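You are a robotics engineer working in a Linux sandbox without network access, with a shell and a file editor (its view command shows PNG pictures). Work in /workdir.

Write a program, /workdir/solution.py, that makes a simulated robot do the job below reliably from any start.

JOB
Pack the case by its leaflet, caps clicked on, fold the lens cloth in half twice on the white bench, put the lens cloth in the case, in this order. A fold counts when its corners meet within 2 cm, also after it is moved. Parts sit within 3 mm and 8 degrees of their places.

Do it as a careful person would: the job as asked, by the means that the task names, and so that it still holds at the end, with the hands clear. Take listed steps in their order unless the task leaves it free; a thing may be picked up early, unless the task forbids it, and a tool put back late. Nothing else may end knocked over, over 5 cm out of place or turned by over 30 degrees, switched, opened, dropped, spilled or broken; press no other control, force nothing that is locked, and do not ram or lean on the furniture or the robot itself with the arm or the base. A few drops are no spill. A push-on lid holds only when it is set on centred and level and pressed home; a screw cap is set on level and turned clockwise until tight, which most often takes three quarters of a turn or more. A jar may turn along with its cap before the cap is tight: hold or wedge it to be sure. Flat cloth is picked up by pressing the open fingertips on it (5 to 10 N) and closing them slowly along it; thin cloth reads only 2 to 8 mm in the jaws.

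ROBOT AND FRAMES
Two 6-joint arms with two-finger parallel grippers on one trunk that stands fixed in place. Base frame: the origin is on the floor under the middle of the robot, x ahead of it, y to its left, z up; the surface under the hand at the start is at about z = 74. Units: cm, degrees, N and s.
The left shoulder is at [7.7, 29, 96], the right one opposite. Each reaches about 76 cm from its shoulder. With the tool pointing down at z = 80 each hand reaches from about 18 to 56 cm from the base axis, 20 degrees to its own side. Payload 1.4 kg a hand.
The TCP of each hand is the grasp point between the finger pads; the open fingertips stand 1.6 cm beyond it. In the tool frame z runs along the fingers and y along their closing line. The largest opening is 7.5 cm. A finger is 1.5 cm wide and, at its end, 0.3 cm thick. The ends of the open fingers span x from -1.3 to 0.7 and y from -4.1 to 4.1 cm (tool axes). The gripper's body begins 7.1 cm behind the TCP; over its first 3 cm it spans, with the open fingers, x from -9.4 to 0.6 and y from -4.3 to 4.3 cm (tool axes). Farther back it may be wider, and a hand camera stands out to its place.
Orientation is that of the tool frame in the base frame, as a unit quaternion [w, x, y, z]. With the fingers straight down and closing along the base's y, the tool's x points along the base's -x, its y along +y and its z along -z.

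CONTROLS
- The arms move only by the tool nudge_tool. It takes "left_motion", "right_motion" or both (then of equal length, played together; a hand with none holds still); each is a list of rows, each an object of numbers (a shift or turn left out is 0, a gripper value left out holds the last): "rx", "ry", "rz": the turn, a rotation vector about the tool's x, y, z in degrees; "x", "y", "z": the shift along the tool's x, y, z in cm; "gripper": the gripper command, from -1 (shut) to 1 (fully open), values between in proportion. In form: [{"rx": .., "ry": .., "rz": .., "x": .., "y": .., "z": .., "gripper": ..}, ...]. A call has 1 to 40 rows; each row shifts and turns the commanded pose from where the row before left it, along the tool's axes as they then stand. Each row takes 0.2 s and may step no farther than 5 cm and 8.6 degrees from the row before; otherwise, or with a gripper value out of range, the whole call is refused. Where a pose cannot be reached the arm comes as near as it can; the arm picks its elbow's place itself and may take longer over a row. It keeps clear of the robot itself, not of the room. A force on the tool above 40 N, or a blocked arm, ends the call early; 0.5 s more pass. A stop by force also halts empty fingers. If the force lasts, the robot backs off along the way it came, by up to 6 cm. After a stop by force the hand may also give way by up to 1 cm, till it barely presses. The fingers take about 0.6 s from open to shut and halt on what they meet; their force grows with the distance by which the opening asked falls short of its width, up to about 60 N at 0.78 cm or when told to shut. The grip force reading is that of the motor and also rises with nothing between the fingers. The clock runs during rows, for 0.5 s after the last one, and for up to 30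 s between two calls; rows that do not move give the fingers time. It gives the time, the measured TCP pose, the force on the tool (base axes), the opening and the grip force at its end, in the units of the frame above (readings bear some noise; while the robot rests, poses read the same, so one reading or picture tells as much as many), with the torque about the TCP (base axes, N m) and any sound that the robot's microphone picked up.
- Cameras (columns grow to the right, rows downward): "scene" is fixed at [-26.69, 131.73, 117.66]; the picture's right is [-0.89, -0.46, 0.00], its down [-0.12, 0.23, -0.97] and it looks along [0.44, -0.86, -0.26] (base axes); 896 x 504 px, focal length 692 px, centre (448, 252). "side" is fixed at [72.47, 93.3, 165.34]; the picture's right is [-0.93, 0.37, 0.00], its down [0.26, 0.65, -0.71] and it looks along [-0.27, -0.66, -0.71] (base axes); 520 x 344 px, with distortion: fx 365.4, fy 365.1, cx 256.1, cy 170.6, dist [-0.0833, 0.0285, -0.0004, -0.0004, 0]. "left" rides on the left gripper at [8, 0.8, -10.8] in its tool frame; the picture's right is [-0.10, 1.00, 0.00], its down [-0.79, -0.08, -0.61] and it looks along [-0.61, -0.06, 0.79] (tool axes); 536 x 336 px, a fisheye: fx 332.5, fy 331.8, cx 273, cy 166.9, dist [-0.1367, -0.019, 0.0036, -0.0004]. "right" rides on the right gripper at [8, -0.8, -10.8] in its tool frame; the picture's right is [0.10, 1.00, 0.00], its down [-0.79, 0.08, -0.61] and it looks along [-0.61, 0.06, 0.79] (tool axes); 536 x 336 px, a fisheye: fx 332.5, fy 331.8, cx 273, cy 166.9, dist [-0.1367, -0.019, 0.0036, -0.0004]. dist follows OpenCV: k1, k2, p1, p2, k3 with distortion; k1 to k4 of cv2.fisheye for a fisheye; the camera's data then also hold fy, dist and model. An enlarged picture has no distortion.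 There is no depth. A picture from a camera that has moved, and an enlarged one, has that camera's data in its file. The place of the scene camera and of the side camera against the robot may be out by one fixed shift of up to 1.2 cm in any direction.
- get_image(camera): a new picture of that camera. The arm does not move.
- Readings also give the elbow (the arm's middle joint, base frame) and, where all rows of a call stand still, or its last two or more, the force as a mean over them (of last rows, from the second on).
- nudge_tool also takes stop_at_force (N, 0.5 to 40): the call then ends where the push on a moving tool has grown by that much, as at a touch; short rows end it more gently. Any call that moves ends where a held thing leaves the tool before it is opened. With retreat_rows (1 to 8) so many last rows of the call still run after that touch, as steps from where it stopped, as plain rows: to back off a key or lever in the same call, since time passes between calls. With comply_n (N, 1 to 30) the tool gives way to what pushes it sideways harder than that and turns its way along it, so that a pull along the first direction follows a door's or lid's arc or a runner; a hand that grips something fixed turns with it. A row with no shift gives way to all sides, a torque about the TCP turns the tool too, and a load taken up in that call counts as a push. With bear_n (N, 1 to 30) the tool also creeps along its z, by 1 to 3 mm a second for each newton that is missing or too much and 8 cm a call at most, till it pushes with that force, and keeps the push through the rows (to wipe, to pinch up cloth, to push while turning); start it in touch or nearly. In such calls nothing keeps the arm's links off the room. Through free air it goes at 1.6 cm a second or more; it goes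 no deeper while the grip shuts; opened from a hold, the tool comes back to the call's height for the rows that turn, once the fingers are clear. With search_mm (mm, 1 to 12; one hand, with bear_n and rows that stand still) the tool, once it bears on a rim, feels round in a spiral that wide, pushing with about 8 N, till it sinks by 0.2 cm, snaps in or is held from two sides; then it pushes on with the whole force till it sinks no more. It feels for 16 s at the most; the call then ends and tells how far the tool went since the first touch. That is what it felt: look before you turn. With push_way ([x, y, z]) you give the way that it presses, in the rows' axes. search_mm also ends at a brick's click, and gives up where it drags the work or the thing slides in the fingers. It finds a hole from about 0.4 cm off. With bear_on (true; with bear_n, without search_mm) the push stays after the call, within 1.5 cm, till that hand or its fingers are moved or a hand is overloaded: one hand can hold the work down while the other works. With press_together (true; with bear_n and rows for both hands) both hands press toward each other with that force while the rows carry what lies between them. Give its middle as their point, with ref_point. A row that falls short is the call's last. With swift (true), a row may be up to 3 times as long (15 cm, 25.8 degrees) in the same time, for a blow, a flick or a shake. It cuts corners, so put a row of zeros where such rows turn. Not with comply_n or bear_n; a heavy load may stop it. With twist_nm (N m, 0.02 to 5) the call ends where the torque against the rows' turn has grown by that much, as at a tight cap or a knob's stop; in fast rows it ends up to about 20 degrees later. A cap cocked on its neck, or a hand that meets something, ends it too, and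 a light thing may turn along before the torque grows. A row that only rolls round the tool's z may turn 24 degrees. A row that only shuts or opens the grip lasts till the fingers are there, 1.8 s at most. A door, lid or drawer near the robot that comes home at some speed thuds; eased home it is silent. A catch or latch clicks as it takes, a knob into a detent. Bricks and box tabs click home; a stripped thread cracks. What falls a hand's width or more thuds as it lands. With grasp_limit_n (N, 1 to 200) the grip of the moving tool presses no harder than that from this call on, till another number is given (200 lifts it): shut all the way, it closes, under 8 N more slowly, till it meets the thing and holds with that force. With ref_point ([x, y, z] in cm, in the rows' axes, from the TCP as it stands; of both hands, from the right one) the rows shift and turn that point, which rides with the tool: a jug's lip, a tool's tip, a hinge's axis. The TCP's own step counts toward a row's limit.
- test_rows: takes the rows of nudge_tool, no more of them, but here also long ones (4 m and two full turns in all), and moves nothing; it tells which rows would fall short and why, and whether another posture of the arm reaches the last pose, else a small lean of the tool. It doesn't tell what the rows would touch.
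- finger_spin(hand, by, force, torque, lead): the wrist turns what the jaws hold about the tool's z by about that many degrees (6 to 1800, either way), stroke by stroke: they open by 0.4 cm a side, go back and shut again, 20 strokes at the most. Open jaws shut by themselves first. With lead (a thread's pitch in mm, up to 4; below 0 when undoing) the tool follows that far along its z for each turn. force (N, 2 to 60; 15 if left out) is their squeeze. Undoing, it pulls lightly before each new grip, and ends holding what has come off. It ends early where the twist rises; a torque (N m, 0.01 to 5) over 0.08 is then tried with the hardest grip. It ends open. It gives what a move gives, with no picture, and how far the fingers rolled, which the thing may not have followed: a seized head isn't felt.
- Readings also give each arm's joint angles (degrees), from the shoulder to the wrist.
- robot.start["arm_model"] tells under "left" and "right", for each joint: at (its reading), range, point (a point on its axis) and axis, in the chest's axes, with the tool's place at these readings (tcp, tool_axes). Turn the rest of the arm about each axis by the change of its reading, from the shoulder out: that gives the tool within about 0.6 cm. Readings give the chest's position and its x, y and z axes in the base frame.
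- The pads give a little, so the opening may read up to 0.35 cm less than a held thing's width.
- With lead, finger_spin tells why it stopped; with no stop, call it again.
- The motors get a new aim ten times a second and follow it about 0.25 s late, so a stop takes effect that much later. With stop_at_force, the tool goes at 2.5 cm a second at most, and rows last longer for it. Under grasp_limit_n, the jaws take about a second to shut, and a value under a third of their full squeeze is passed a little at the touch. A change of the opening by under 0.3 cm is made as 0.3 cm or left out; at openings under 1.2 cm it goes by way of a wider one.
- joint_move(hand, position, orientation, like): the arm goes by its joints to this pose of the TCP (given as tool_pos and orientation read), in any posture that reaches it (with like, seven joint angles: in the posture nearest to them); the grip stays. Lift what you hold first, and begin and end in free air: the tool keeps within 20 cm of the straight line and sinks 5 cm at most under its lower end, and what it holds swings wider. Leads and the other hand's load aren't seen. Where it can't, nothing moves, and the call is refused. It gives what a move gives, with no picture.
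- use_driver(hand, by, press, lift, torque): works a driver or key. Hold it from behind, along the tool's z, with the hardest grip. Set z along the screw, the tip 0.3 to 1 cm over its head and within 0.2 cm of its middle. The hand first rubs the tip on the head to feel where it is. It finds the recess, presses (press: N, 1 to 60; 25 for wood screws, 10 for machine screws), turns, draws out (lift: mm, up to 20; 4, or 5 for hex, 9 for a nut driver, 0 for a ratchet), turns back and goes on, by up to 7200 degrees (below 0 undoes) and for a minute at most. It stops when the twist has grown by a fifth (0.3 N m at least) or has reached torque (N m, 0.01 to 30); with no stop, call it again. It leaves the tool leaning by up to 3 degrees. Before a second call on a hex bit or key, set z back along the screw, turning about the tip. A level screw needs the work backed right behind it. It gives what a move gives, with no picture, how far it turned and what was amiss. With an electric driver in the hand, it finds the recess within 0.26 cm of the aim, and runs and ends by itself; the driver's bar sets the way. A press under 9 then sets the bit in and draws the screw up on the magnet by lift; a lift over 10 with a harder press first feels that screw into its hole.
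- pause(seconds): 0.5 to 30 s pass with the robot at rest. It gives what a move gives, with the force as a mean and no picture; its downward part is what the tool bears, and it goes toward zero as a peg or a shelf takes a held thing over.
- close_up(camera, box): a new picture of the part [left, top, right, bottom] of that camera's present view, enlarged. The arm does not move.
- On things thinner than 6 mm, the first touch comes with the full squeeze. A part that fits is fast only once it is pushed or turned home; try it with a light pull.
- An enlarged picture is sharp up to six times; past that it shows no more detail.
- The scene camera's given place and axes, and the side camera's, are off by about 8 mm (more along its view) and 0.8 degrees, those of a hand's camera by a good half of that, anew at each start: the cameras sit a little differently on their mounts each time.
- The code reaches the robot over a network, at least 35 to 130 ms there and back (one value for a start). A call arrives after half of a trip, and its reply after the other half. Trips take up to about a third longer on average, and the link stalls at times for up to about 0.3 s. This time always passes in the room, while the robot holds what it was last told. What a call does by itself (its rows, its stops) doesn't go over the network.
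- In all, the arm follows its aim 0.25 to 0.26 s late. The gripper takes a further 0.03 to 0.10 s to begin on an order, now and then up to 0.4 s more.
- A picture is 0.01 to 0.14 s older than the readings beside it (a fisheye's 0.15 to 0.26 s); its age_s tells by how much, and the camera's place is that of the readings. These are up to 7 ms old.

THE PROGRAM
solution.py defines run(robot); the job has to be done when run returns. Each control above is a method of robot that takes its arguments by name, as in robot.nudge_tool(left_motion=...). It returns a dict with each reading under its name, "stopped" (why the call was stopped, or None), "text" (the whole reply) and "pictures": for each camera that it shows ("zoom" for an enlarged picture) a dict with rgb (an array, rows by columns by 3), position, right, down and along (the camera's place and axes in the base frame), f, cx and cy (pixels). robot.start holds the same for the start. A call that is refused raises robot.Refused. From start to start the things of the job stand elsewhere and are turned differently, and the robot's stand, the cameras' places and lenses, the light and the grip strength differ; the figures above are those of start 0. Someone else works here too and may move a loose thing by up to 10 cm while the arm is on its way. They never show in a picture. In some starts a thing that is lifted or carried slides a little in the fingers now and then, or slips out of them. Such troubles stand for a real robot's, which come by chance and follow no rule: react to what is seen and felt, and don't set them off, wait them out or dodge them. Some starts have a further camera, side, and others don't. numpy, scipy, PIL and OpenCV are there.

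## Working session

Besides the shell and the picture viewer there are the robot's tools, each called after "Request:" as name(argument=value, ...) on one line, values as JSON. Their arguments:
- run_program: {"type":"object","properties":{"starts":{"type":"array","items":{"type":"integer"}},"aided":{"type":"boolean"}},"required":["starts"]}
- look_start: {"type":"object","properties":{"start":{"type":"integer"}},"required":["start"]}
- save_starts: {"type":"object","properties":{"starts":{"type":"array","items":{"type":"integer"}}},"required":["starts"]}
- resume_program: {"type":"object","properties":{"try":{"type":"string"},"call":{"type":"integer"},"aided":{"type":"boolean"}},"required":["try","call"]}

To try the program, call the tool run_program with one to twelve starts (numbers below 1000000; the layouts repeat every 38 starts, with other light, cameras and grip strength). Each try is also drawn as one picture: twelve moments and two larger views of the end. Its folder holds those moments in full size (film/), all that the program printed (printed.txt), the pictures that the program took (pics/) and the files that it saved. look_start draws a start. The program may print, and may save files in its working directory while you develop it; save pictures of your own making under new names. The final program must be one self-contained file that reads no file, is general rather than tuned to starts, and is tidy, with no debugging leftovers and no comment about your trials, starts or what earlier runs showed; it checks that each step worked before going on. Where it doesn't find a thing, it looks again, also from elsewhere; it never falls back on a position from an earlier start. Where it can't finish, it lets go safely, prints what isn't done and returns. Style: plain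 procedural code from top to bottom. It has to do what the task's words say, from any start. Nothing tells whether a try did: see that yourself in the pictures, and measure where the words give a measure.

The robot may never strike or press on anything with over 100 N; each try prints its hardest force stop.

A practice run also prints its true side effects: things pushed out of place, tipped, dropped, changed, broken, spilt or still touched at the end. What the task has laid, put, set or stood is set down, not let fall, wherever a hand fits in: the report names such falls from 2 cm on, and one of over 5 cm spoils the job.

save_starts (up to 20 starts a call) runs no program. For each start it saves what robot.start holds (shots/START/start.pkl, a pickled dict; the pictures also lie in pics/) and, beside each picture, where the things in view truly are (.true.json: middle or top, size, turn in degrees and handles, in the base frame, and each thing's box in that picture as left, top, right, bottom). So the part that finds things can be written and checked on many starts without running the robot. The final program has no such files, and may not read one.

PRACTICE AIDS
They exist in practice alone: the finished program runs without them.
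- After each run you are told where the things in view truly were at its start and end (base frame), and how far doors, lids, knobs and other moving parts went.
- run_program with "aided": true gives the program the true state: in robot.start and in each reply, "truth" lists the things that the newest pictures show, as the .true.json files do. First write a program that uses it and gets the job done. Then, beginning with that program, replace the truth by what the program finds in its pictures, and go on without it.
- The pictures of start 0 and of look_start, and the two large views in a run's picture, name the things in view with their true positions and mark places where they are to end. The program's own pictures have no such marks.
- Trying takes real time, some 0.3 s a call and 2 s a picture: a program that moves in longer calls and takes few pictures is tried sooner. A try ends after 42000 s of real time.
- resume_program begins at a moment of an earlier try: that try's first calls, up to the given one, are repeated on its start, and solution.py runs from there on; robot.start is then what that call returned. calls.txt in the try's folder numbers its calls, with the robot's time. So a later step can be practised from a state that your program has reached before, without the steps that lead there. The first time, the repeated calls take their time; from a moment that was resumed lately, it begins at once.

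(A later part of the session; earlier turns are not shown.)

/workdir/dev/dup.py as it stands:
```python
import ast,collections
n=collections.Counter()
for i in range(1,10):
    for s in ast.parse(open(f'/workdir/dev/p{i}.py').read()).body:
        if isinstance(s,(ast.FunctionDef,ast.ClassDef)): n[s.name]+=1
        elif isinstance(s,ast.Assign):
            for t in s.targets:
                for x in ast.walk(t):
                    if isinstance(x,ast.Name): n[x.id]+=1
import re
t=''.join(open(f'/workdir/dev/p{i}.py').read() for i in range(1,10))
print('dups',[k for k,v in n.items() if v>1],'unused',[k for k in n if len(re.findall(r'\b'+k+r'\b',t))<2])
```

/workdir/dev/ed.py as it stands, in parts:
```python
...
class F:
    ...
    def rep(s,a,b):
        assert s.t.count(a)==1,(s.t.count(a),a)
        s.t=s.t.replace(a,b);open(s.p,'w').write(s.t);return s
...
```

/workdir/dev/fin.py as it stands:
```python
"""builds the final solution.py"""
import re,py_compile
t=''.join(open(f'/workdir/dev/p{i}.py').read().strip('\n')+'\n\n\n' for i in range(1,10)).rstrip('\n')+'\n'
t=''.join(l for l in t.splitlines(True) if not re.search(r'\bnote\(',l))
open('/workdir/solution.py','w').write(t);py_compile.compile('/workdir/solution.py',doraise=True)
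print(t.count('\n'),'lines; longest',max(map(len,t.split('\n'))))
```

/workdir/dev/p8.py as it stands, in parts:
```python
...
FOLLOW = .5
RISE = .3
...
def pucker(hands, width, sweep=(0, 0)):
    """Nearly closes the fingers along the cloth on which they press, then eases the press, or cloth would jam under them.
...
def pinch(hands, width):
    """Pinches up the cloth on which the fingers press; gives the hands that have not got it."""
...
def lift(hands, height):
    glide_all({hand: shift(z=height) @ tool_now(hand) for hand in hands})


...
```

```bash
cd /workdir/dev; cat v.py; cat p8.py
```

```text
VAR={5244+k:{'RISE':.6} for k in range(38)}
# ---------------------------------------------------------------- handling the cloth

TIP = shift(.7, 0, 1.6)     # the corner of the fingertips that meets the bench
LEANS = np.array([(turn, pitch, roll) for turn in range(-36, 37, 12) for pitch in (-15, -5, 5, 15, 25, 35, 40, 45)
                  for roll in range(-45, 61, 15)], float)
UPRIGHT = LEANS[(LEANS[:, 2] == 0) & (LEANS[:, 1] > 0)]
# First fold: how far from the cloth's side and past its middle each hand pinches, and its roll in laying down.
INSET, PAST, ROLL = {'left': .65, 'right': 1.2}, {'left': .38, 'right': -.1}, {'left': 15, 'right': 45}
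SKEW = {'left': -2, 'right': -7}        # degrees by which these pinches are turned, against a shear between the halves
GIRTH = np.array([8, 8, 8, 8, 6, 5, 4.5, 4.5, 4.5, 4.5])    # radii of an arm, from the shoulder to the hand
LOOSE, SQUARE, STRICT = (25, 50, 45), (16, 50, 45), (10, 30, 12)       # leeways of a lean
EMPTY = .03                 # shut fingers that read less than this hold nothing
TWO_PLY = .1                # and with less than this they do not hold a whole fold
SNUG = .36                  # the opening that holds a doubled hem without crushing it
NO_WAY = 50                 # the cost of what cannot be done
# Ways of the fingertips: distance to the side on which the cloth comes to lie, and height.
HOVER = np.array([(0, 0), (0, 7)])
LAY = np.array([(20, 14.5), (19, 12.2), (14, 10.3), (9, 7), (5, 3.5), (0, 1.2)])
SWING = .8                  # degrees by which the line of the hands turns for each cm of laying down
PULLS = (13, 17, 21)        # how far the strip may be drawn in as its near end is lifted
FOLLOW = .5
RISE = .3
DRIFT = 1.5                 # how far its far end tends to stray to the left meanwhile
HEM = np.array([2.7, -.1])  # how far a scooped corner comes to lie beyond the fingertips, ahead and to the left
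EDGE = {'left': 2.9, 'right': 1.1}      # how far from the strip's sides the hands scoop


def leaning(points, yaw, leans):
    """Tool poses with the fingertips at the points, for each lean (turn, pitch and roll) from the yaw."""
    turn, pitch, roll = np.reshape(leans, (-1, 3)).T
    R = Rotation.from_euler('ZXY', np.c_[yaw + turn, roll, 180 - pitch], degrees=True).as_matrix()
    poses = np.tile(np.eye(4), np.shape(points)[:-1] + (len(R), 1, 1))
    poses[..., :3, :3], poses[..., :3, 3] = R, np.asarray(points)[..., None, :] - R @ TIP[:3, 3]
    return poses


def axes_of(line):
    """The directions ahead and to the left, for a line that runs from right to left."""
    return direction(line + np.array([-90, 0]))


def way_points(places, line, way):
    """The points of a way that ends at each of the places, coming from the left of the line."""
    xy = np.reshape(places, (-1, 1, 2)) + way[:, :1] * direction(line + 90)
    return np.dstack([xy, np.broadcast_to(BENCH + way[:, 1], xy.shape[:2])])


def lean_costs(hand, points, yaw, leans, liked=(0, 15, 0), fence=(0, np.inf), leeway=LOOSE):
    """What each lean costs at each point; much if out of reach, in the way of things, or beyond the fence.

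    The fence keeps the hands apart. It is given by its bearing and its distance from the fingertips.
    """
    hull = few_hand_points(5) - TIP[:3, 3]
    cloud = hull[hull[:, 2] < -3] @ leaning(np.zeros(3), yaw, leans)[:, :3, :3].transpose(0, 2, 1)
    room = joint_room(hand, leaning(points, yaw, leans))
    free = (room > -8) & ((cloud[..., :2] @ direction(fence[0])).max(1) < fence[1])
    index = np.nonzero(free)
    cloud = points[index[:-1]][:, None] + cloud[index[-1]]
    free[index] = (on_map(W['floor'], cloud) < cloud[..., 2] - 1).all(1)
    return (3 * np.exp(-np.maximum(room, -8) / 3) + NO_WAY * (room < 0) + 9 * NO_WAY * ~free
            + (((leans - liked) / leeway) ** 2).sum(1))


def line_ends(middles, line, span):
    """Place, yaw and fence of each hand on a line: far apart both face along it, close together they face each other."""
    left, right = (middles + s * span / 2 * direction(line) for s in (1, -1))
    if span > 20:
        return {'right': (right, line, (line, 7.5)), 'left': (left, line, (line + 180, span - 9))}
    return {'right': (right, line, (line, 3.5)), 'left': (left, line + 180, (line + 180, 2.4))}


def skeleton(hand, poses):
    """Middles of balls, with the radii in GIRTH, that fill the arm at each of the poses."""
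    q = np.radians(joints_for(hand, poses))
    out = np.c_[direction(-SIDE[hand] * np.degrees(q[:, 0])), np.zeros(len(q))]
    angles = np.c_[q[:, 1], q[:, 1] + q[:, 2] - np.pi / 2, q[:, 1] + q[:, 2]][:, [0, 0, 0, 1, 2, 2, 2, 2], None]
    links = np.array([8.8, 8.8, 8.8, 6, 6.1, 6.1, 6.1, 6.1])[:, None] * (np.sin(angles) * out[:, None] + np.cos(angles) * [0, 0, 1])
    arm = [6, 30 * SIDE[hand], 96] + 2 * out[:, None] + np.cumsum(links, 1)
    return np.hstack([arm, placed_points(poses, np.array([(-4.4, 0, -16.6), (-4.4, 0, -11)]))])


def lean_pair(point, line, span, liked, leeway=LOOSE):
    """The cost and the poses of the best leans for both hands around a point, with the arms clear of each other."""
    costs, poses, balls = [], [], []
    for hand, (place, yaw, fence) in line_ends(point[:2], line, span).items():
        cost = lean_costs(hand, np.r_[place, point[2]][None], yaw, LEANS, liked[hand], fence, leeway)[0]
        good = cost.argsort()[:60]
        costs.append(cost[good])
        poses.append(leaning(np.r_[place, point[2]], yaw, LEANS[good]))
        balls.append(skeleton(hand, poses[-1]))
    gaps = (norm(balls[0][:, None, :, None] - balls[1][:, None]) - GIRTH[:, None] - GIRTH).min((2, 3))
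    cost = costs[0][:, None] + costs[1] + np.exp(np.minimum(4 - gaps, 6))
    i, j = np.unravel_index(cost.argmin(), cost.shape)
    note(('gap', gaps[i, j]))
    return cost[i, j], {'right': poses[0][i], 'left': poses[1][j]}


def both_cost(middles, line, span, way):
    """For each middle the cost of having both hands upright on the line, at the heights of the way."""
    return sum(lean_costs(hand, way_points(places, line, way), yaw, UPRIGHT, fence=fence, leeway=SQUARE).mean(1).min(-1)
               for hand, (places, yaw, fence) in line_ends(middles, line, span).items())


def lay_cost(end, line, span):
    """The cost of drawing the hanging cloth down till the fingertips are around the end."""
    liked, way = {hand: (0, 20, ROLL[hand]) for hand in SIDE}, LAY[[0, 3, -1]]
    return np.mean([lean_pair(point, line + SWING * aside, span, liked, LOOSE if aside else STRICT)[0]
                    for point, aside in zip(way_points(end, line, way)[0], way[:, 0])])


def flip_costs(middles, line, width, length, pull):
    """For each middle of a strip, the cost of laying its near end on its far end."""
    ahead, span = direction(line - 90), width - sum(EDGE.values())
    starts = middles - (length / 2 - 3) * ahead
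    room = (middles - pull * ahead)[:, 0] - abs(ahead[1]) * width / 2 - W['front']
    return (both_cost(starts - ahead, line, span, HOVER) + both_cost(starts - (pull - 8) * ahead, line, span, np.array([(0, 13)]))
            + both_cost(starts + (length - 1 - pull) * ahead, line, span, HOVER) + room / 15 + NO_WAY * (room < 2) + (pull - 13) / 2)


def free_places(line, width, length, step=2.0):
    """Middles at which such a rectangle lies on the bench, clear of all things."""
    middles = grid_points(np.arange(W['front'] + 6, 62, step), np.arange(-40, 40, step))[:, :2]
    ground = spots((middles[:, None], line, width, length), *grid_points(*[np.linspace(-1, 1, 15)] * 2).T[:2])
    return middles[((on_map(W['floor'], ground) == BENCH) & (ground[..., 0] > W['front'])).all(1)]


def cheapest(options, what):
    """The rest of the option whose first entry, its cost, is the lowest."""
    best = min(options, key=lambda option: option[0], default=[np.inf])
    note(('cost', what, round(best[0], 1)))
    if best[0] > NO_WAY / 3:
        raise Trouble('there is no way to ' + what)
    return best[1:]


def fingertips(hand):
    return (tool_now(hand) @ TIP)[:3, 3]


def gather(hands, widths, steps=np.zeros(3)):
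    """Closes the fingers through the widths while each hand's command is shifted by the steps.

    A fold that slips between the fingers stops the robot; then the rest is sent anew.
    """
    steps = np.broadcast_to(steps, (len(widths), 3))
    angles = {hand: np.array([joints_for(hand, shift(*step) @ W['command'][hand]) for step in steps]) for hand in hands}
    rows = np.arange(len(widths))
    for _ in range(4):
        if send({hand: q[rows] for hand, q in angles.items()}, widths[rows]):
            break
        done = abs(widths - max(map(opening, hands))).argmin()
        rows = np.r_[done, done:len(widths)]


def bear_down(hand, force):
    for _ in range(3):
        height = fingertips(hand)[2]
        if press(hand, TIP, force) and height - fingertips(hand)[2] < .6:
            break


def land(hand, down, width, force):
    """Presses the open fingertips on the cloth at the pose."""
    glide(hand, shift(z=.8) @ down, 1.5, width)
    settle(hand, shift(z=.8) @ down, within=(.15, .15, .4, .7, .7, 3))
    glide(hand, shift(z=-.2) @ down, .4)
    bear_down(hand, force)


def pucker(hands, width, sweep=(0, 0)):
    """Nearly closes the fingers along the cloth on which they press, then eases the press, or cloth would jam under them.

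    With a sweep the hands move that way meanwhile, so that the finger on that side stays where it is.
    """
    W['squeeze'].update(dict.fromkeys(hands, 200))
    widths = np.arange(width, 1.25, -.35 if any(sweep) else -.2)
    gather(hands, widths, np.c_[np.outer((width - widths) / 2 + 1.3, sweep), (widths - width) / 20])
    for hand in hands:
        press(hand, TIP, 1.5)


def pinch(hands, width):
    """Pinches up the cloth on which the fingers press; gives the hands that have not got it."""
    pucker(hands, width)
    lift(hands, RISE)
    gather(hands, np.zeros(2))
    for hand in hands:
        press(hand, TIP, 0)
    return [hand for hand in hands if opening(hand) < EMPTY]


def scoop(downs, inward, width, tilt):
    """Gathers all layers at an edge of the cloth: one finger sweeps in over the bench while the other stays on the cloth.

    The hands lean onto the sweeping finger by the tilt.
    """
    for hand, down in downs.items():
        tip = (down @ TIP)[:3, 3]
        land(hand, pose(rot(tilt * np.r_[inward[1], -inward[0], 0]), tip) @ shift(*-tip) @ down, width, 6)
    note('landed2')
    pucker(downs, width, inward)
    widths = np.array([1.02, .69, SNUG, SNUG])
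    if not follow({hand: [shift(*k * inward, -.1) @ tool_now(hand) for k in (.3, .55, .75, .75)] for hand in downs}, widths):
        gather(downs, widths[2:])
    for hand in downs:
        press(hand, TIP, 0)
        if opening(hand) > .65:         # a layer is caught under a fingertip
            note(('aim', 'jam', hand, opening(hand)))
            glide(hand, shift(z=.5) @ tool_now(hand), .2, opening(hand) + .35)
            gather([hand], np.full(3, SNUG))
            note(('aim', 'jam', hand, opening(hand)))


def glide_all(ends):
    follow(paths_to({hand: tool_now(hand) for hand in ends}, ends, 1))


def lift(hands, height):
    glide_all({hand: shift(z=height) @ tool_now(hand) for hand in hands})


def unpinch(hands, width, height=6):
    """Opens the fingers and lifts them off."""
    widths = np.minimum(np.arange(1.3, width + 1, .6), width)
    follow({hand: [tool_now(hand)] * len(widths) for hand in hands}, widths)
    lift(hands, height)


def slide(piece, goal, goal_line):
    """Draws the cloth over the bench under both fingertips, till its middle lies at the goal."""
    middle, line, width, length = piece
    steps = np.linspace(0, 1, 3 + int(max(norm(goal - middle), abs(goal_line - line) / 3) / 1.5))
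    frames = np.array([pose(rot([0, 0, line - 90 + k * (goal_line - line)]), [*(middle + k * (goal - middle)), BENCH])
                       for k in steps])
    options = []
    for x, y, _ in grid_points(np.array([-1, 0, 1]) * (length / 2 - 5), np.array([-1, 0, 1]) * (width / 2 - 5.5)):
        way = apply(frames[-1], [x, y, 0]) - apply(frames[0], [x, y, 0])
        lead = unit(way) @ (apply(frames[0], [x, y, 0]) - frames[0][:3, 3])
        for hand in SIDE:
            for yaw in range(-180, 180, 30):
                for pitch in (5, 20, 35):
                    poses = frames @ tool([x, y, 0], yaw, pitch) @ inv(TIP)
                    room, cloud = joint_room(hand, poses).min(), placed_points(poses, few_hand_points(6))
                    if room > 2 and (on_map(W['floor'], cloud) < cloud[..., 2] + 1).all():
                        options.append((-norm(way) - lead + pitch / 10 + 20 / room, hand, poses))
    hand, poses = cheapest(options, 'slide the cloth into reach')
    use(hand)
    travel(hand, shift(z=2) @ poses[0], 6)
    settle(hand, shift(z=.6) @ poses[0], within=(.5, .5, .4, .6, .6, 5))
    follow({hand: [poses[0]] * 8 + list(poses)}, bear_n=3)
    lag = (poses[-1] @ TIP)[:2, 3] - fingertips(hand)[:2]       # the soft wrist stays behind by about as much each time
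    follow({hand: path_to(tool_now(hand), shift(*unit(lag) * min(norm(lag), 2)) @ poses[-1], least=8)}, bear_n=3)
    note(('aim', 'slide', hand, piece, goal, goal_line, (poses[0] @ TIP)[:2, 3] - middle, lag, (poses[-1] @ TIP)[:2, 3] - fingertips(hand)[:2]))
    glide(hand, shift(z=4) @ tool_now(hand), 1.5)


def flat_costs(middles, line, width, length):
    """For each middle of the flat cloth, the cost of folding it there; it must not hang over the bench's edge."""
    room = middles[..., 0] - abs(direction(line)) @ [width, length] / 2 - W['front']
    return both_cost(middles, line, width - sum(INSET.values()), HOVER) + np.exp(-room / 1.2) / 2


def bring_near(piece, effort):
    """Slides the flat cloth to where both hands reach the ends of its midline, if that is worth the effort."""
    middle, line, width, length = piece
    options = [(flat_costs(*piece)[0] - effort, middle, line)]
    for goal_line in range(70, 111, 10):
        middles = free_places(goal_line, width - 1, length - 1, 1.5)
        gap = middles[:, 1] - abs(direction(goal_line)) @ [length, width] / 2 - W['scene']['case'][1, 3] - CASE_HALF[1]
        cost = flat_costs(middles, goal_line, width, length) + norm(middles - middle) / 40 + np.exp(-gap / 1.5)
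        options += [(c + abs(goal_line - line) / 100, m, goal_line) for c, m in zip(cost, middles)]
    goal, goal_line = cheapest(options, 'reach the cloth with both hands')
    note(('aim', 'near', piece, goal, goal_line, W['front']))
    if goal is not middle:
        slide(piece, goal, goal_line)
    return goal is not middle


# ---------------------------------------------------------------- folding

def pose_to_see(hand, down, places):
    """The pose nearest to a hover over down at which the hand's camera shows most of the ground around the places."""
    view, wrist = W['open view'][hand], shift(-4.4, 0, -24)
    around = np.vstack([grid_points([x - 1.6, x + 1.6], [y - 1.6, y + 1.6]) for x, y in places])
< truncated lines 287-322 >
....mean(moves or [np.zeros(2)], 0)
    outward = (moved @ out if edge is None else -edge) - INSET[hand]
    return shift(*side - place + (moved @ ahead + PAST[hand]) * ahead + outward * out) @ down


def move_line(point, line, span, liked, leeway=LOOSE, width=None):
    """Brings the fingertips of both hands together onto a line around a point; with a width they open on the way."""
    for _ in range(3):
        left, right = fingertips('left'), fingertips('right')
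        start, start_line, ways = (left + right) / 2, bearing(left - right), {hand: [tool_now(hand)] for hand in SIDE}
        for k in np.linspace(0, 1, 2 + int(max(norm(point - start) / 6, abs(line - start_line) / 15)))[1:]:
            poses = lean_pair(start + k * (point - start), start_line + k * (line - start_line), span, liked, leeway)[1]
            for hand, way in paths_to({hand: way[-1] for hand, way in ways.items()}, poses, .4 if width else 1.5, 4).items():
                ways[hand] += way
        widths = width and np.minimum(opening('left') + .7 * np.arange(2, len(ways['left']) + 1), width)
        done = follow({hand: way[1:] for hand, way in ways.items()}, widths)
        if min(map(opening, SIDE)) < EMPTY:
            raise Trouble('the cloth slipped from the fingers')
        if done:
            return poses
    raise Trouble('the hands met something')


def plan_strip(piece):
    """Where the fingertips end the first fold, and on what line, so that both hands reach the strip for the second."""
    middle, line, width, length = piece
    span, options = width - sum(INSET.values()), []
    for margin in (1.7, .8):
        W['floor'] = floor_map(margin)
        for goal_line in range(-20, 31, 10):
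            middles, left = free_places(goal_line, width + 2 * margin, length / 2 + 3, 1.5), direction(goal_line + 90)
            ends = middles - (length / 4 - 2.3) * left
            cost = np.min([np.mean([flip_costs(middles + astray * left, goal_line + 90, length / 2, width, pull)
                                    for astray in (0, 1.5 * margin)], 0) for pull in PULLS], 0) + norm(middles - middle) / 100
            for i in (cost + both_cost(ends, goal_line, span, LAY[-1:]) / 10).argsort()[:12]:
                options.append(((cost[i] + lay_cost(ends[i], goal_line, span)) / 5 + abs(goal_line) / 500, ends[i], goal_line))
        if any(option[0] < 3 for option in options):
            break
    return cheapest(options, 'lay down the folded cloth')


def fold_first(piece):
    """Lifts the cloth by both ends of its midline, so that the halves hang together, and draws it down as a strip."""
    middle, line, width, length = piece
    goal, goal_line = plan_strip(piece)
    W['floor'] = floor_map(.8)
    leans, downs = {}, {}
    park('left')
    for hand, (place, yaw, fence) in line_ends(middle, line, width - sum(INSET.values())).items():
        leans[hand] = upright_lean(hand, place, yaw + SKEW[hand], fence)
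        downs[hand] = aim_between(hand, leaning(np.r_[place, BENCH], yaw + SKEW[hand], leans[hand])[0], piece)
    # The shear grows with the reach; a slant of the crease makes up for that.
    downs['left'] = shift(*(middle[0] - 47) / 55 * direction(line - 90), 0) @ downs['left']
    note(('fold', goal, goal_line, *leans.values()))
    empty = list(downs)
    for gape, least in (4.2, TWO_PLY), (4.6, TWO_PLY), (5.2, EMPTY):
        for hand in empty:
            land(hand, downs[hand], gape, 8)
        pinch(empty, gape)
        lift(empty, 1.5)
        empty = [hand for hand in SIDE if opening(hand) < least]
        if not empty:
            break
        note(('aim', 'again', empty))
        lift(empty, 2)
    else:
        raise Trouble('the hands did not get the cloth')
    note('pinched')
    left, right = fingertips('left'), fingertips('right')
    span, rolled = norm(left - right) - .3, {hand: (0, leans[hand][1], ROLL[hand]) for hand in SIDE}
    lift(SIDE, 2)
    move_line((left + right) / 2 + [0, 0, 15.5], bearing(left - right), span, leans)
    for k, point in enumerate(way_points(goal, goal_line, LAY)[0]):
        move_line(point, goal_line + SWING * LAY[k, 0], span, *((leans,) if k < 1 else (rolled,) if k < 4 else (rolled, STRICT)))
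    unpinch(SIDE, 3.5)
    note('rel')
    park_both()
    return goal + (length / 4 - 2.3) * direction(goal_line + 90), goal_line + 90, length / 2, width


def scoop_end(piece):
    """Scoops up both layers of the strip's near end. Gives the leans, and how far from the side the left hand holds."""
    _, line, width, _ = piece
    axes = axes_of(line)
    ends = line_ends(spots(piece, -1, 0) + [.85, (EDGE['right'] - EDGE['left']) / 2] @ axes, line, width - sum(EDGE.values()))
    leans, corners, empty = {hand: upright_lean(hand, *end) for hand, end in ends.items()}, {}, list(ends)
    note(('aim', 'leans', *leans.values()))
    park('left')
    for tilt in (4, 5, 6.5, 8):
        downs = {}
        for hand in empty:
            corner, down = spots(piece, -1, SIDE[hand]), leaning(np.r_[ends[hand][0], BENCH], ends[hand][1], leans[hand])[0]
            seen = see_corner(view_from_above(hand, down, [corner]), corner, line + 90 - 45 * SIDE[hand])
            note(('aim', hand, corner, seen))
            corners[hand] = corner if seen is None else seen
            downs[hand] = shift(*corners[hand] - corner) @ down
        scoop(downs, axes[0], 5.9, tilt)
        note('shut2')
        inset, holds = (corners['left'] - fingertips('left')[:2]) @ axes[1], {hand: tool_now(hand) for hand in SIDE}
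        glide_all({hand: shift(*.7 * axes[0], 4) @ T for hand, T in holds.items()})
        left_behind = {hand: cloth_share(look(hand), fingertips(hand) - [*1.2 * axes[0], 3.1], .6) for hand in SIDE}
        note(('aim', 'behind', *np.round(list(left_behind.values()), 2)))
        note('lifted2')
        empty = [hand for hand in SIDE if left_behind[hand] > .15]
        if not empty:
            return leans, inset
        glide_all({hand: shift(*-axes[0] * (hand in empty), .5) @ T for hand, T in holds.items()})
        unpinch(empty, 3)
    raise Trouble('the hands do not get both layers of the cloth')


def brush(hand, end, way):
    """Brushes the top layer of the cloth along the way, with fingertips that come down slantwise to the end pose."""
    for _ in range(2):
        glide(hand, shift(*-way, 3) @ end, 1.5, 1.2)
        settle(hand, shift(*-way, 1.3) @ end, within=(.3, .3, .25, 2, 2, 3))
        glide(hand, end, .4)
        glide(hand, shift(z=3) @ end, 1)


def smooth_hem(laid, axes):
    """Lets go of the rolled hem and unrolls it: the front finger opens over it while the other holds the cloth.

    At the loose corners the top layer is then brushed up to the next.
    """
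    unpinch(laid, 2, 1.5)
    follow({hand: [shift(z=z) @ tool_now(hand) for z in (.7, 1.4, 2.3, 3.5)] for hand in laid}, 3.5)
    note('free2')
    skim, places = rot(-4 * np.r_[axes[1], 0]), {}
    for hand, T in laid.items():
        place = places[hand] = np.r_[(T @ TIP)[:2, 3] - 3 * axes[0], BENCH]
        down = pose(skim @ tool(place, *heading(T))[:3, :3], place) @ inv(TIP)
        glide(hand, shift(z=5) @ down, 1.5, 1.2)
        land(hand, down, 1.2, 4)
    note('borne2')
    end = tool(np.r_[places['left'][:2] + .5 * axes[0], fingertips('left')[2]], *heading(laid['left'])) @ inv(TIP)
    widths = np.arange(1.6, 7.3, .4)
    gather(laid, widths, np.outer((widths - 1.2) / 2 + 1, skim[:, :2] @ axes[0]))
    lift(laid, 7)
    note('stroked2')
    brush('left', end, 5 * axes[0])
    lift(['left'], 4)


def see_far_end(far, line, width, pivot):
    """The loose corner at the far end of the half-lifted strip and that end's line; the strip swings about the pivot."""
    across = (width + 1.5) * direction(line)        # the bulge of the crease makes the strip look wider
    left, right = see_corner(look('left'), far, line - 45), see_corner(look('right'), far - across, line - 135, height=1.2)
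    note(('aim', 'far', far, line, left, right, None if right is None else right + across))
    if left is not None and right is not None:
        return left, line + np.clip(bearing(left - right) - line, -5, 5)
    seen = left if left is not None else far if right is None else right + across
    return seen, line + bearing(seen - pivot) - bearing(far - pivot)


def fold_second(piece):
    """Lays the strip's near end on its far end, coming straight along it so that the fold is square, and strokes it flat."""
    middle, line, width, length = piece
    pull = cheapest([(flip_costs(middle[None], line, width, length, pull)[0] / 5, pull) for pull in PULLS], 'fold the strip')[0]
    leans, inset = scoop_end(piece)
    start, across = (fingertips('left') + fingertips('right'))[:2] / 2, (fingertips('left') - fingertips('right'))[:2]
    span = norm(across) - .2
    for along, z in (6.1 - pull, 13), (9.1 - pull, 10.5):
        move_line(np.r_[start + along * direction(line - 90), BENCH + z], bearing(across), span, leans)
    note('way2')
    far, pivot = spots(piece, 1, 1) + [[-pull, DRIFT], [-pull - 20, DRIFT]] @ axes_of(line)
    first_line = far_line = line
    for along, z in (-7, 7), (-5, 5), (-2.5, 2.7), (0, 1.8), (0, .8):
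        end = far + ([along, -inset - span / 2] - HEM) @ axes_of(line)
        poses = move_line(np.r_[end, BENCH + z], line, span, leans, STRICT)
        if z > 1:
            far, far_line = see_far_end(far, far_line, width, pivot)
            line = first_line + np.clip(far_line - first_line, -7, 7) * FOLLOW
    for hand, T in poses.items():
        settle(hand, T @ TIP, TIP, (.15, .15, .3, 4, 4, 8), 4)
    note(('aim', 'far', far, line, round(inset, 1)))
    note('laid2')
    smooth_hem(poses, axes_of(line))
    note('rel2')
    park('right')
    W['active'] = 'left'
    return far - [length / 4, width / 2] @ axes_of(line), line, width, length / 2


# ---------------------------------------------------------------- bringing the folded cloth into the case

NIP = 1.8       # how far from the closed corner the fingertips pinch
GAPE = 4.8      # how wide they open for it
TRAIL = 10.0    # how far behind the fingertips lies the point about which the dragged cloth turns
LANE = -21.0    # the x, in the case's frame, along which it passes the case


def drag_way(place, course, reach):
    """Points of the fingertips and courses that draw the cloth along the front of the case and slantwise into the bay.

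    The cloth's middle is reach behind the fingertips.
    """
    case = W['scene']['case']
    slant = direction(45)
    pivot = apply(inv(case), np.r_[place - TRAIL * direction(course), BENCH])[:2]
    stations = [(LANE, min(pivot[1] - 8, CASE_HALF[1] + 12)), BAY_MIDDLE + LANE * slant / slant[0],
                BAY_MIDDLE - (TRAIL - reach + .8) * slant]
    stations = stations[2 if pivot[1] - pivot[0] < BAY_MIDDLE[1] + 4 else 1 if pivot[1] < CASE_HALF[1] + 14 else 0:]
    pivots, courses = [pivot], [course - bearing(case[:, 0])]
    for station in stations:
        turn = (bearing(station - pivots[-1]) - courses[-1] + 180) % 360 - 180
        swing, run = 1 + int(abs(turn) / 9), 1 + int(norm(station - pivots[-1]) / 2)
        pivots += [pivots[-1]] * swing + list(np.linspace(pivots[-1], station, run + 1)[1:])
        courses += list(courses[-1] + turn * np.minimum(np.arange(1, swing + run + 1) / swing, 1))
    xy = np.array(pivots) + TRAIL * direction(np.array(courses))
    outside = (abs(xy) - CASE_HALF).max(1)
    heights = np.interp(outside, [4, 8], [CASE_RIM + 1.5, 1.6])
    return apply(case, np.c_[xy, heights]), np.array(courses) + bearing(case[:, 0])


def plan_drag(points, courses):
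    """The hand, its pose for the pinch and its poses along as much of the way as is best done with one hold."""
    holds = []
    for hand in SIDE:
        for flip in (0, 180):
            along = np.array([lean_costs(hand, p[None], c + flip, LEANS, (0, 20, 0))[0] for p, c in zip(points, courses)])
            take = np.array([lean_costs(hand, way_points(p[:2], 0, HOVER), c + flip, UPRIGHT, (0, 20, 0))[0].mean(0)
                             for p, c in zip(points, courses)]) + (UPRIGHT[:, 0] / 12) ** 2 + 9 * (points[:, 2:] > BENCH + 2)
            holds.append((hand, flip, along, take))
    rest = np.zeros(len(points))
    for i in range(len(points) - 2, -1, -1):
        options = [(2 + take[i].min() + np.maximum.accumulate(along[i:].min(1))[1:] + rest[i + 1:], hand, flip, along, take)
                   for hand, flip, along, take in holds]
        cost, hand, flip, along, take = min(options, key=lambda option: option[0].min())
        rest[i] = cost.min()
    cheapest([(rest[0] - 4,)], 'bring the cloth to the case')
    poses = [leaning(p, c + flip, LEANS[k])[0] for p, c, k in zip(points[:cost.argmin() + 2], courses, along.argmin(1))]
    return hand, leaning(np.r_[points[0, :2], BENCH], courses[0] + flip, UPRIGHT[take[0].argmin()])[0], poses


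def drag(hand, down, poses):
    """Pinches the cloth at the pose down and draws it through the poses, as far as it stays in the fingers."""
    land(hand, down, GAPE, 5)
    if pinch([hand], GAPE):
        return
    note('nipped')
    way = sum((path_to(A, B, 1.5, 5) for A, B in zip([tool_now(hand)] + poses, poses)), [])
    for i in range(0, len(way), 12):
        if not follow({hand: way[i:i + 12]}) or opening(hand) < EMPTY:
            return
        note('dragged')
    glide(hand, shift(z=BENCH + 1.2 - fingertips(hand)[2]) @ tool_now(hand), .6)


def stow(piece, course):
    """Draws the folded cloth by its closed corner, which points along the course, till it is seen in the bay."""
    for _ in range(7):
        middle, line, width, length = piece
        reach = np.hypot(width, length) / 2 - NIP
        place = middle + reach * direction(course)
        points, courses = drag_way(place, course, reach)
        hand, down, poses = plan_drag(points, courses)
        note(('drag', hand, place, course, heading(down), len(poses), len(points)))
        use(hand)
        travel(hand, shift(z=7) @ down, 6)
        corner = place + NIP * direction(course)
        seen = see_corner(look(hand), corner, course, 4, .7)
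        drag(hand, down if seen is None else shift(*seen - corner) @ down, poses[1:])
        course = courses[norm(points[:, :2] - fingertips(hand)[:2]).argmin()]
        piece = fingertips(hand)[:2] - reach * direction(course), course + 45, width, length
        unpinch([hand], 4.5)
        note('left')
        piece = rectangle(see_cloth(hand, piece), course + 45)
        course = piece[1] - 45
        note(('aim', 'bay', apply(inv(W['scene']['case']), [*piece[0], BENCH])[:2] - BAY_MIDDLE, piece[1:]))
        if max(piece[2:]) > 1.5 * max(width, length):
            raise Trouble('the cloth has come unfolded')
        if (abs(apply(inv(W['scene']['case']), [*piece[0], BENCH])[:2] - BAY_MIDDLE) < 3).all():
            return
    raise Trouble('the cloth does not get into the bay')
```

```bash
cd /workdir/dev; cp p8.py p8_v28.py; echo "VAR={}" > v.py; python3 - <<'E'
from ed import F
f=F('p8.py')
f.rep("{'left': .38, 'right': -.1}","{'left': .25, 'right': -.1}")
f.rep("SKEW = {'left': -2, 'right': -7} ","SKEW = {'left': -2, 'right': -5} ")
f.rep("FOLLOW = .5\nRISE = .3\n","")
f.rep("HEM = np.array([2.7, -.1]) ","HEM = np.array([2.65, .1]) ")
f.rep("line = first_line + np.clip(far_line - first_line, -7, 7) * FOLLOW","line = first_line + np.clip(far_line - first_line, -7, 7) / 2")
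f.rep('''def pinch(hands, width):
    """Pinches up the cloth on which the fingers press; gives the hands that have not got it."""
    pucker(hands, width)
    lift(hands, RISE)
''','''def pinch(hands, width, rise=0):
    """Pinches up the cloth on which the fingers press, rising before they shut; gives the hands that have not got it."""
    pucker(hands, width)
    if rise:
        lift(hands, rise)
''')
f.rep("        pinch(empty, gape)\n","        pinch(empty, gape, .6)\n")
E
diff p8_v26.py p8.py; cat ed.py; python3 fin.py; python3 dup.py; wc /workdir/solution.py
```

```text
8,9c8,9
< INSET, PAST, ROLL = {'left': .65, 'right': 1.2}, {'left': .38, 'right': -.1}, {'left': 15, 'right': 45}
< SKEW = -2                   # degrees by which these pinches are turned, against the shear between the halves
---
> INSET, PAST, ROLL = {'left': .65, 'right': 1.2}, {'left': .25, 'right': -.1}, {'left': 15, 'right': 45}
> SKEW = {'left': -2, 'right': -5}        # degrees by which these pinches are turned, against a shear between the halves
12a13
> TWO_PLY = .1                # and with less than this they do not hold a whole fold
21c22
< HEM = np.array([2.7, -.1])  # how far a scooped corner comes to lie beyond the fingertips, ahead and to the left
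---
> HEM = np.array([2.65, .1])  # how far a scooped corner comes to lie beyond the fingertips, ahead and to the left
179,180c180,181
< def pinch(hands, width):
<     """Pinches up the cloth on which the fingers press; gives the hands that have not got it."""
---
> def pinch(hands, width, rise=0):
>     """Pinches up the cloth on which the fingers press, rising before they shut; gives the hands that have not got it."""
181a183,184
>     if rise:
>         lift(hands, rise)
365,366c368,371
<         leans[hand] = upright_lean(hand, place, yaw, fence)
<         downs[hand] = aim_between(hand, leaning(np.r_[place, BENCH], yaw + SKEW, leans[hand])[0], piece)
---
>         leans[hand] = upright_lean(hand, place, yaw + SKEW[hand], fence)
>         downs[hand] = aim_between(hand, leaning(np.r_[place, BENCH], yaw + SKEW[hand], leans[hand])[0], piece)
>     # The shear grows with the reach; a slant of the crease makes up for that.
>     downs['left'] = shift(*(middle[0] - 47) / 55 * direction(line - 90), 0) @ downs['left']
369c374
<     for gape in (4.2, 4.6, 5.2):
---
>     for gape, least in (4.2, TWO_PLY), (4.6, TWO_PLY), (5.2, EMPTY):
372c377
<         pinch(empty, gape)
---
>         pinch(empty, gape, .6)
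374c379
<         empty = [hand for hand in SIDE if opening(hand) < EMPTY]
---
>         empty = [hand for hand in SIDE if opening(hand) < least]
402c407
<     for _ in range(4):
---
>     for tilt in (4, 5, 6.5, 8):
410c415
<         scoop(downs, axes[0], 5.9, 4)
---
>         scoop(downs, axes[0], 5.9, tilt)
479a485
>     first_line = far_line = line
484c490,491
<             far, line = see_far_end(far, line, width, pivot)
---
>             far, far_line = see_far_end(far, far_line, width, pivot)
>             line = first_line + np.clip(far_line - first_line, -7, 7) / 2
import sys
class F:
    def __init__(s,p): s.p='/workdir/dev/'+p;s.t=open(s.p).read()
    def rep(s,a,b):
        assert s.t.count(a)==1,(s.t.count(a),a)
        s.t=s.t.replace(a,b);open(s.p,'w').write(s.t);return s
    def fn(s,name,new):
        a=s.t.index('def %s('%name);b=s.t.find('\n\n\n',a);b=len(s.t) if b<0 else b
        s.t=s.t[:a]+new.strip('\n')+(s.t[b:] or '\n');open(s.p,'w').write(s.t)
    def add(s,new): s.t=s.t.rstrip('\n')+'\n\n\n'+new.strip('\n')+'\n\n\n';open(s.p,'w').write(s.t)
2250 lines; longest 133
dups [] unused []
  2250  15566 112595 /workdir/solution.py
```

```bash
cd /workdir/dev; sed -n 283,326p p8.py; cat p9.py
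```

```text
    around = np.vstack([grid_points([x - 1.6, x + 1.6], [y - 1.6, y + 1.6]) for x, y in places])
    options = []
    for tilt, height, _ in grid_points(np.arange(0, 36, 5), np.arange(7, 20)):
        T = shift(z=height) @ down @ wrist @ twist([0, 0, 0, 0, tilt, 0]) @ inv(wrist)
        cloud = apply(T, hand_points(4))
        if (T @ TIP)[2, 3] > BENCH + 5.5 and (cloud[:, 2] > on_map(W['floor'], cloud) + 1.5).all():
            hidden = ~usable(view, project(view, apply(view['tool'] @ inv(T), around)))
            options.append((hidden.sum() + tilt / 25 + height / 15 + np.maximum(1 - joint_room(hand, T), 0), T))
    return cheapest(options, 'look at the cloth')[0]


def upright_lean(hand, place, yaw, fence):
    return UPRIGHT[lean_costs(hand, way_points(place, 0, HOVER), yaw, UPRIGHT, fence=fence, leeway=SQUARE)[0].sum(0).argmin()]


def view_from_above(hand, down, places):
    """Takes a picture of the places and then hovers over the pose."""
    travel(hand, pose_to_see(hand, down, places), 4)
    view = look(hand)
    glide(hand, shift(z=4) @ down)
    return view


def aim_between(hand, down, piece):
    """Moves the pose for a pinch at the hand's side of the flat cloth till it is midway between the two corners."""
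    line, place, out = piece[1], (down @ TIP)[:2, 3], direction(piece[1]) * SIDE[hand]
    corners, side, ahead = spots(piece, [1, -1], SIDE[hand]), spots(piece, 0, SIDE[hand]), direction(line - 90)
    view = view_from_above(hand, down, corners)
    seen = [see_corner(view, corner, bearing(corner - piece[0])) for corner in corners]
    edge = see_edge(view, side - 2.5 * ahead, 5 * ahead, -out)
    moves = [found - corner for found, corner in zip(seen, corners) if found is not None]
    note(('aim', hand, *seen, edge))
    if edge is None and not moves:
        raise Trouble('the cloth is not where it was')
    if len(moves) == 2 and abs((moves[0] - moves[1]) @ ahead) > 2:      # one of them does not lie flat
        moves = [min(moves, key=lambda move: abs(move @ ahead))]
    moved = np.mean(moves or [np.zeros(2)], 0)
    outward = (moved @ out if edge is None else -edge) - INSET[hand]
    return shift(*side - place + (moved @ ahead + PAST[hand]) * ahead + outward * out) @ down


def move_line(point, line, span, liked, leeway=LOOSE, width=None):
    """Brings the fingertips of both hands together onto a line around a point; with a width they open on the way."""
    for _ in range(3):


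# ---------------------------------------------------------------- the job

def let_cloth_go():
    """Lowers what the hands hold of the cloth, lets go and gets the hands out of the way."""
    holding = [hand for hand in SIDE if opening(hand) < 1.2]
    if holding:
        follow(paths_to({hand: tool_now(hand) for hand in holding},
                        {hand: shift(z=on_map(W['floor'], fingertips(hand)) + 1.5 - fingertips(hand)[2]) @ tool_now(hand)
                         for hand in holding}, 1))
        unpinch(holding, 4)
    back_off()
    park_both()


def fold_cloth():
    """Folds the cloth twice, looking at its outline before and after each step. Gives the packet's rectangle."""
    piece = rectangle(W['cloth']) if len(W['cloth']) else (apply(W['scene']['case'], [-8, 35, 0])[:2], 90, 40, 40)
    piece, slides = rectangle(see_cloth('left', piece)), 0
    side = (piece[2] + piece[3]) / 2
    for _ in range(10):
        try:
            if min(piece[2:]) > .75 * side:
                slides += 1
                if slides > 4 or not bring_near(piece, .8 * slides):
                    note(('stage', 'FLAT', piece))
                    piece = fold_first(piece)
            elif piece[3] > .75 * side:
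                note(('stage', 'STRIP', piece))
                piece = fold_second(piece)
            elif piece[2] < .75 * side:
                note(('stage', 'PACKET', piece))
                return piece
        except Trouble:
            note(('trouble',))
            let_cloth_go()
        piece = rectangle(see_cloth('left', piece), piece[1])
    raise Trouble('the cloth does not get folded')


def run(robot):
    W.update({'robot': robot, 'reply': robot.start, 'heard': '', 'active': None, 'command': {}, 'open view': {},
              'scene': {}, 'lost': {}, 'missed': [], 'clicked': set(), 'adrift': set(),
              'whites': {hand: [] for hand in SIDE}})
    for key, value in (('offset', np.zeros(6)), ('drift', np.zeros(3)), ('mount', np.eye(4)), ('sag', np.zeros(6)),
                       ('squeeze', 200)):
        W[key] = dict.fromkeys(SIDE, value)
    to_do = ['packing the case', 'folding the cloth', 'putting the cloth in the case']
    try:
        views = survey()
        W['front'], W['cloth'] = find_front(views), cloth_outline(views)[0]
        pack_case()
        to_do.pop(0)
        note(('stage', 'PACKED', None))
        W['floor'] = floor_map(1.5)
        packet = fold_cloth()
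        to_do.pop(0)
        stow(packet, packet[1] + 135)
        to_do.pop(0)
        park(W['active'])
    except Trouble as trouble:
        note(('trouble',))
        print('Not done: %s, as %s.' % (', '.join(to_do) or 'parking the hand', trouble))
        with contextlib.suppress(Trouble):
            let_cloth_go() if 'floor' in W else back_off()
```

```bash
cd /workdir; python3 -m pyflakes solution.py 2>&1 | head; python3 -c "import solution"; grep -n "RISE\|FOLLOW\|note(" solution.py; cp solution.py dev/final_v5.py
```

```text
python3.13: No module named pyflakes
```

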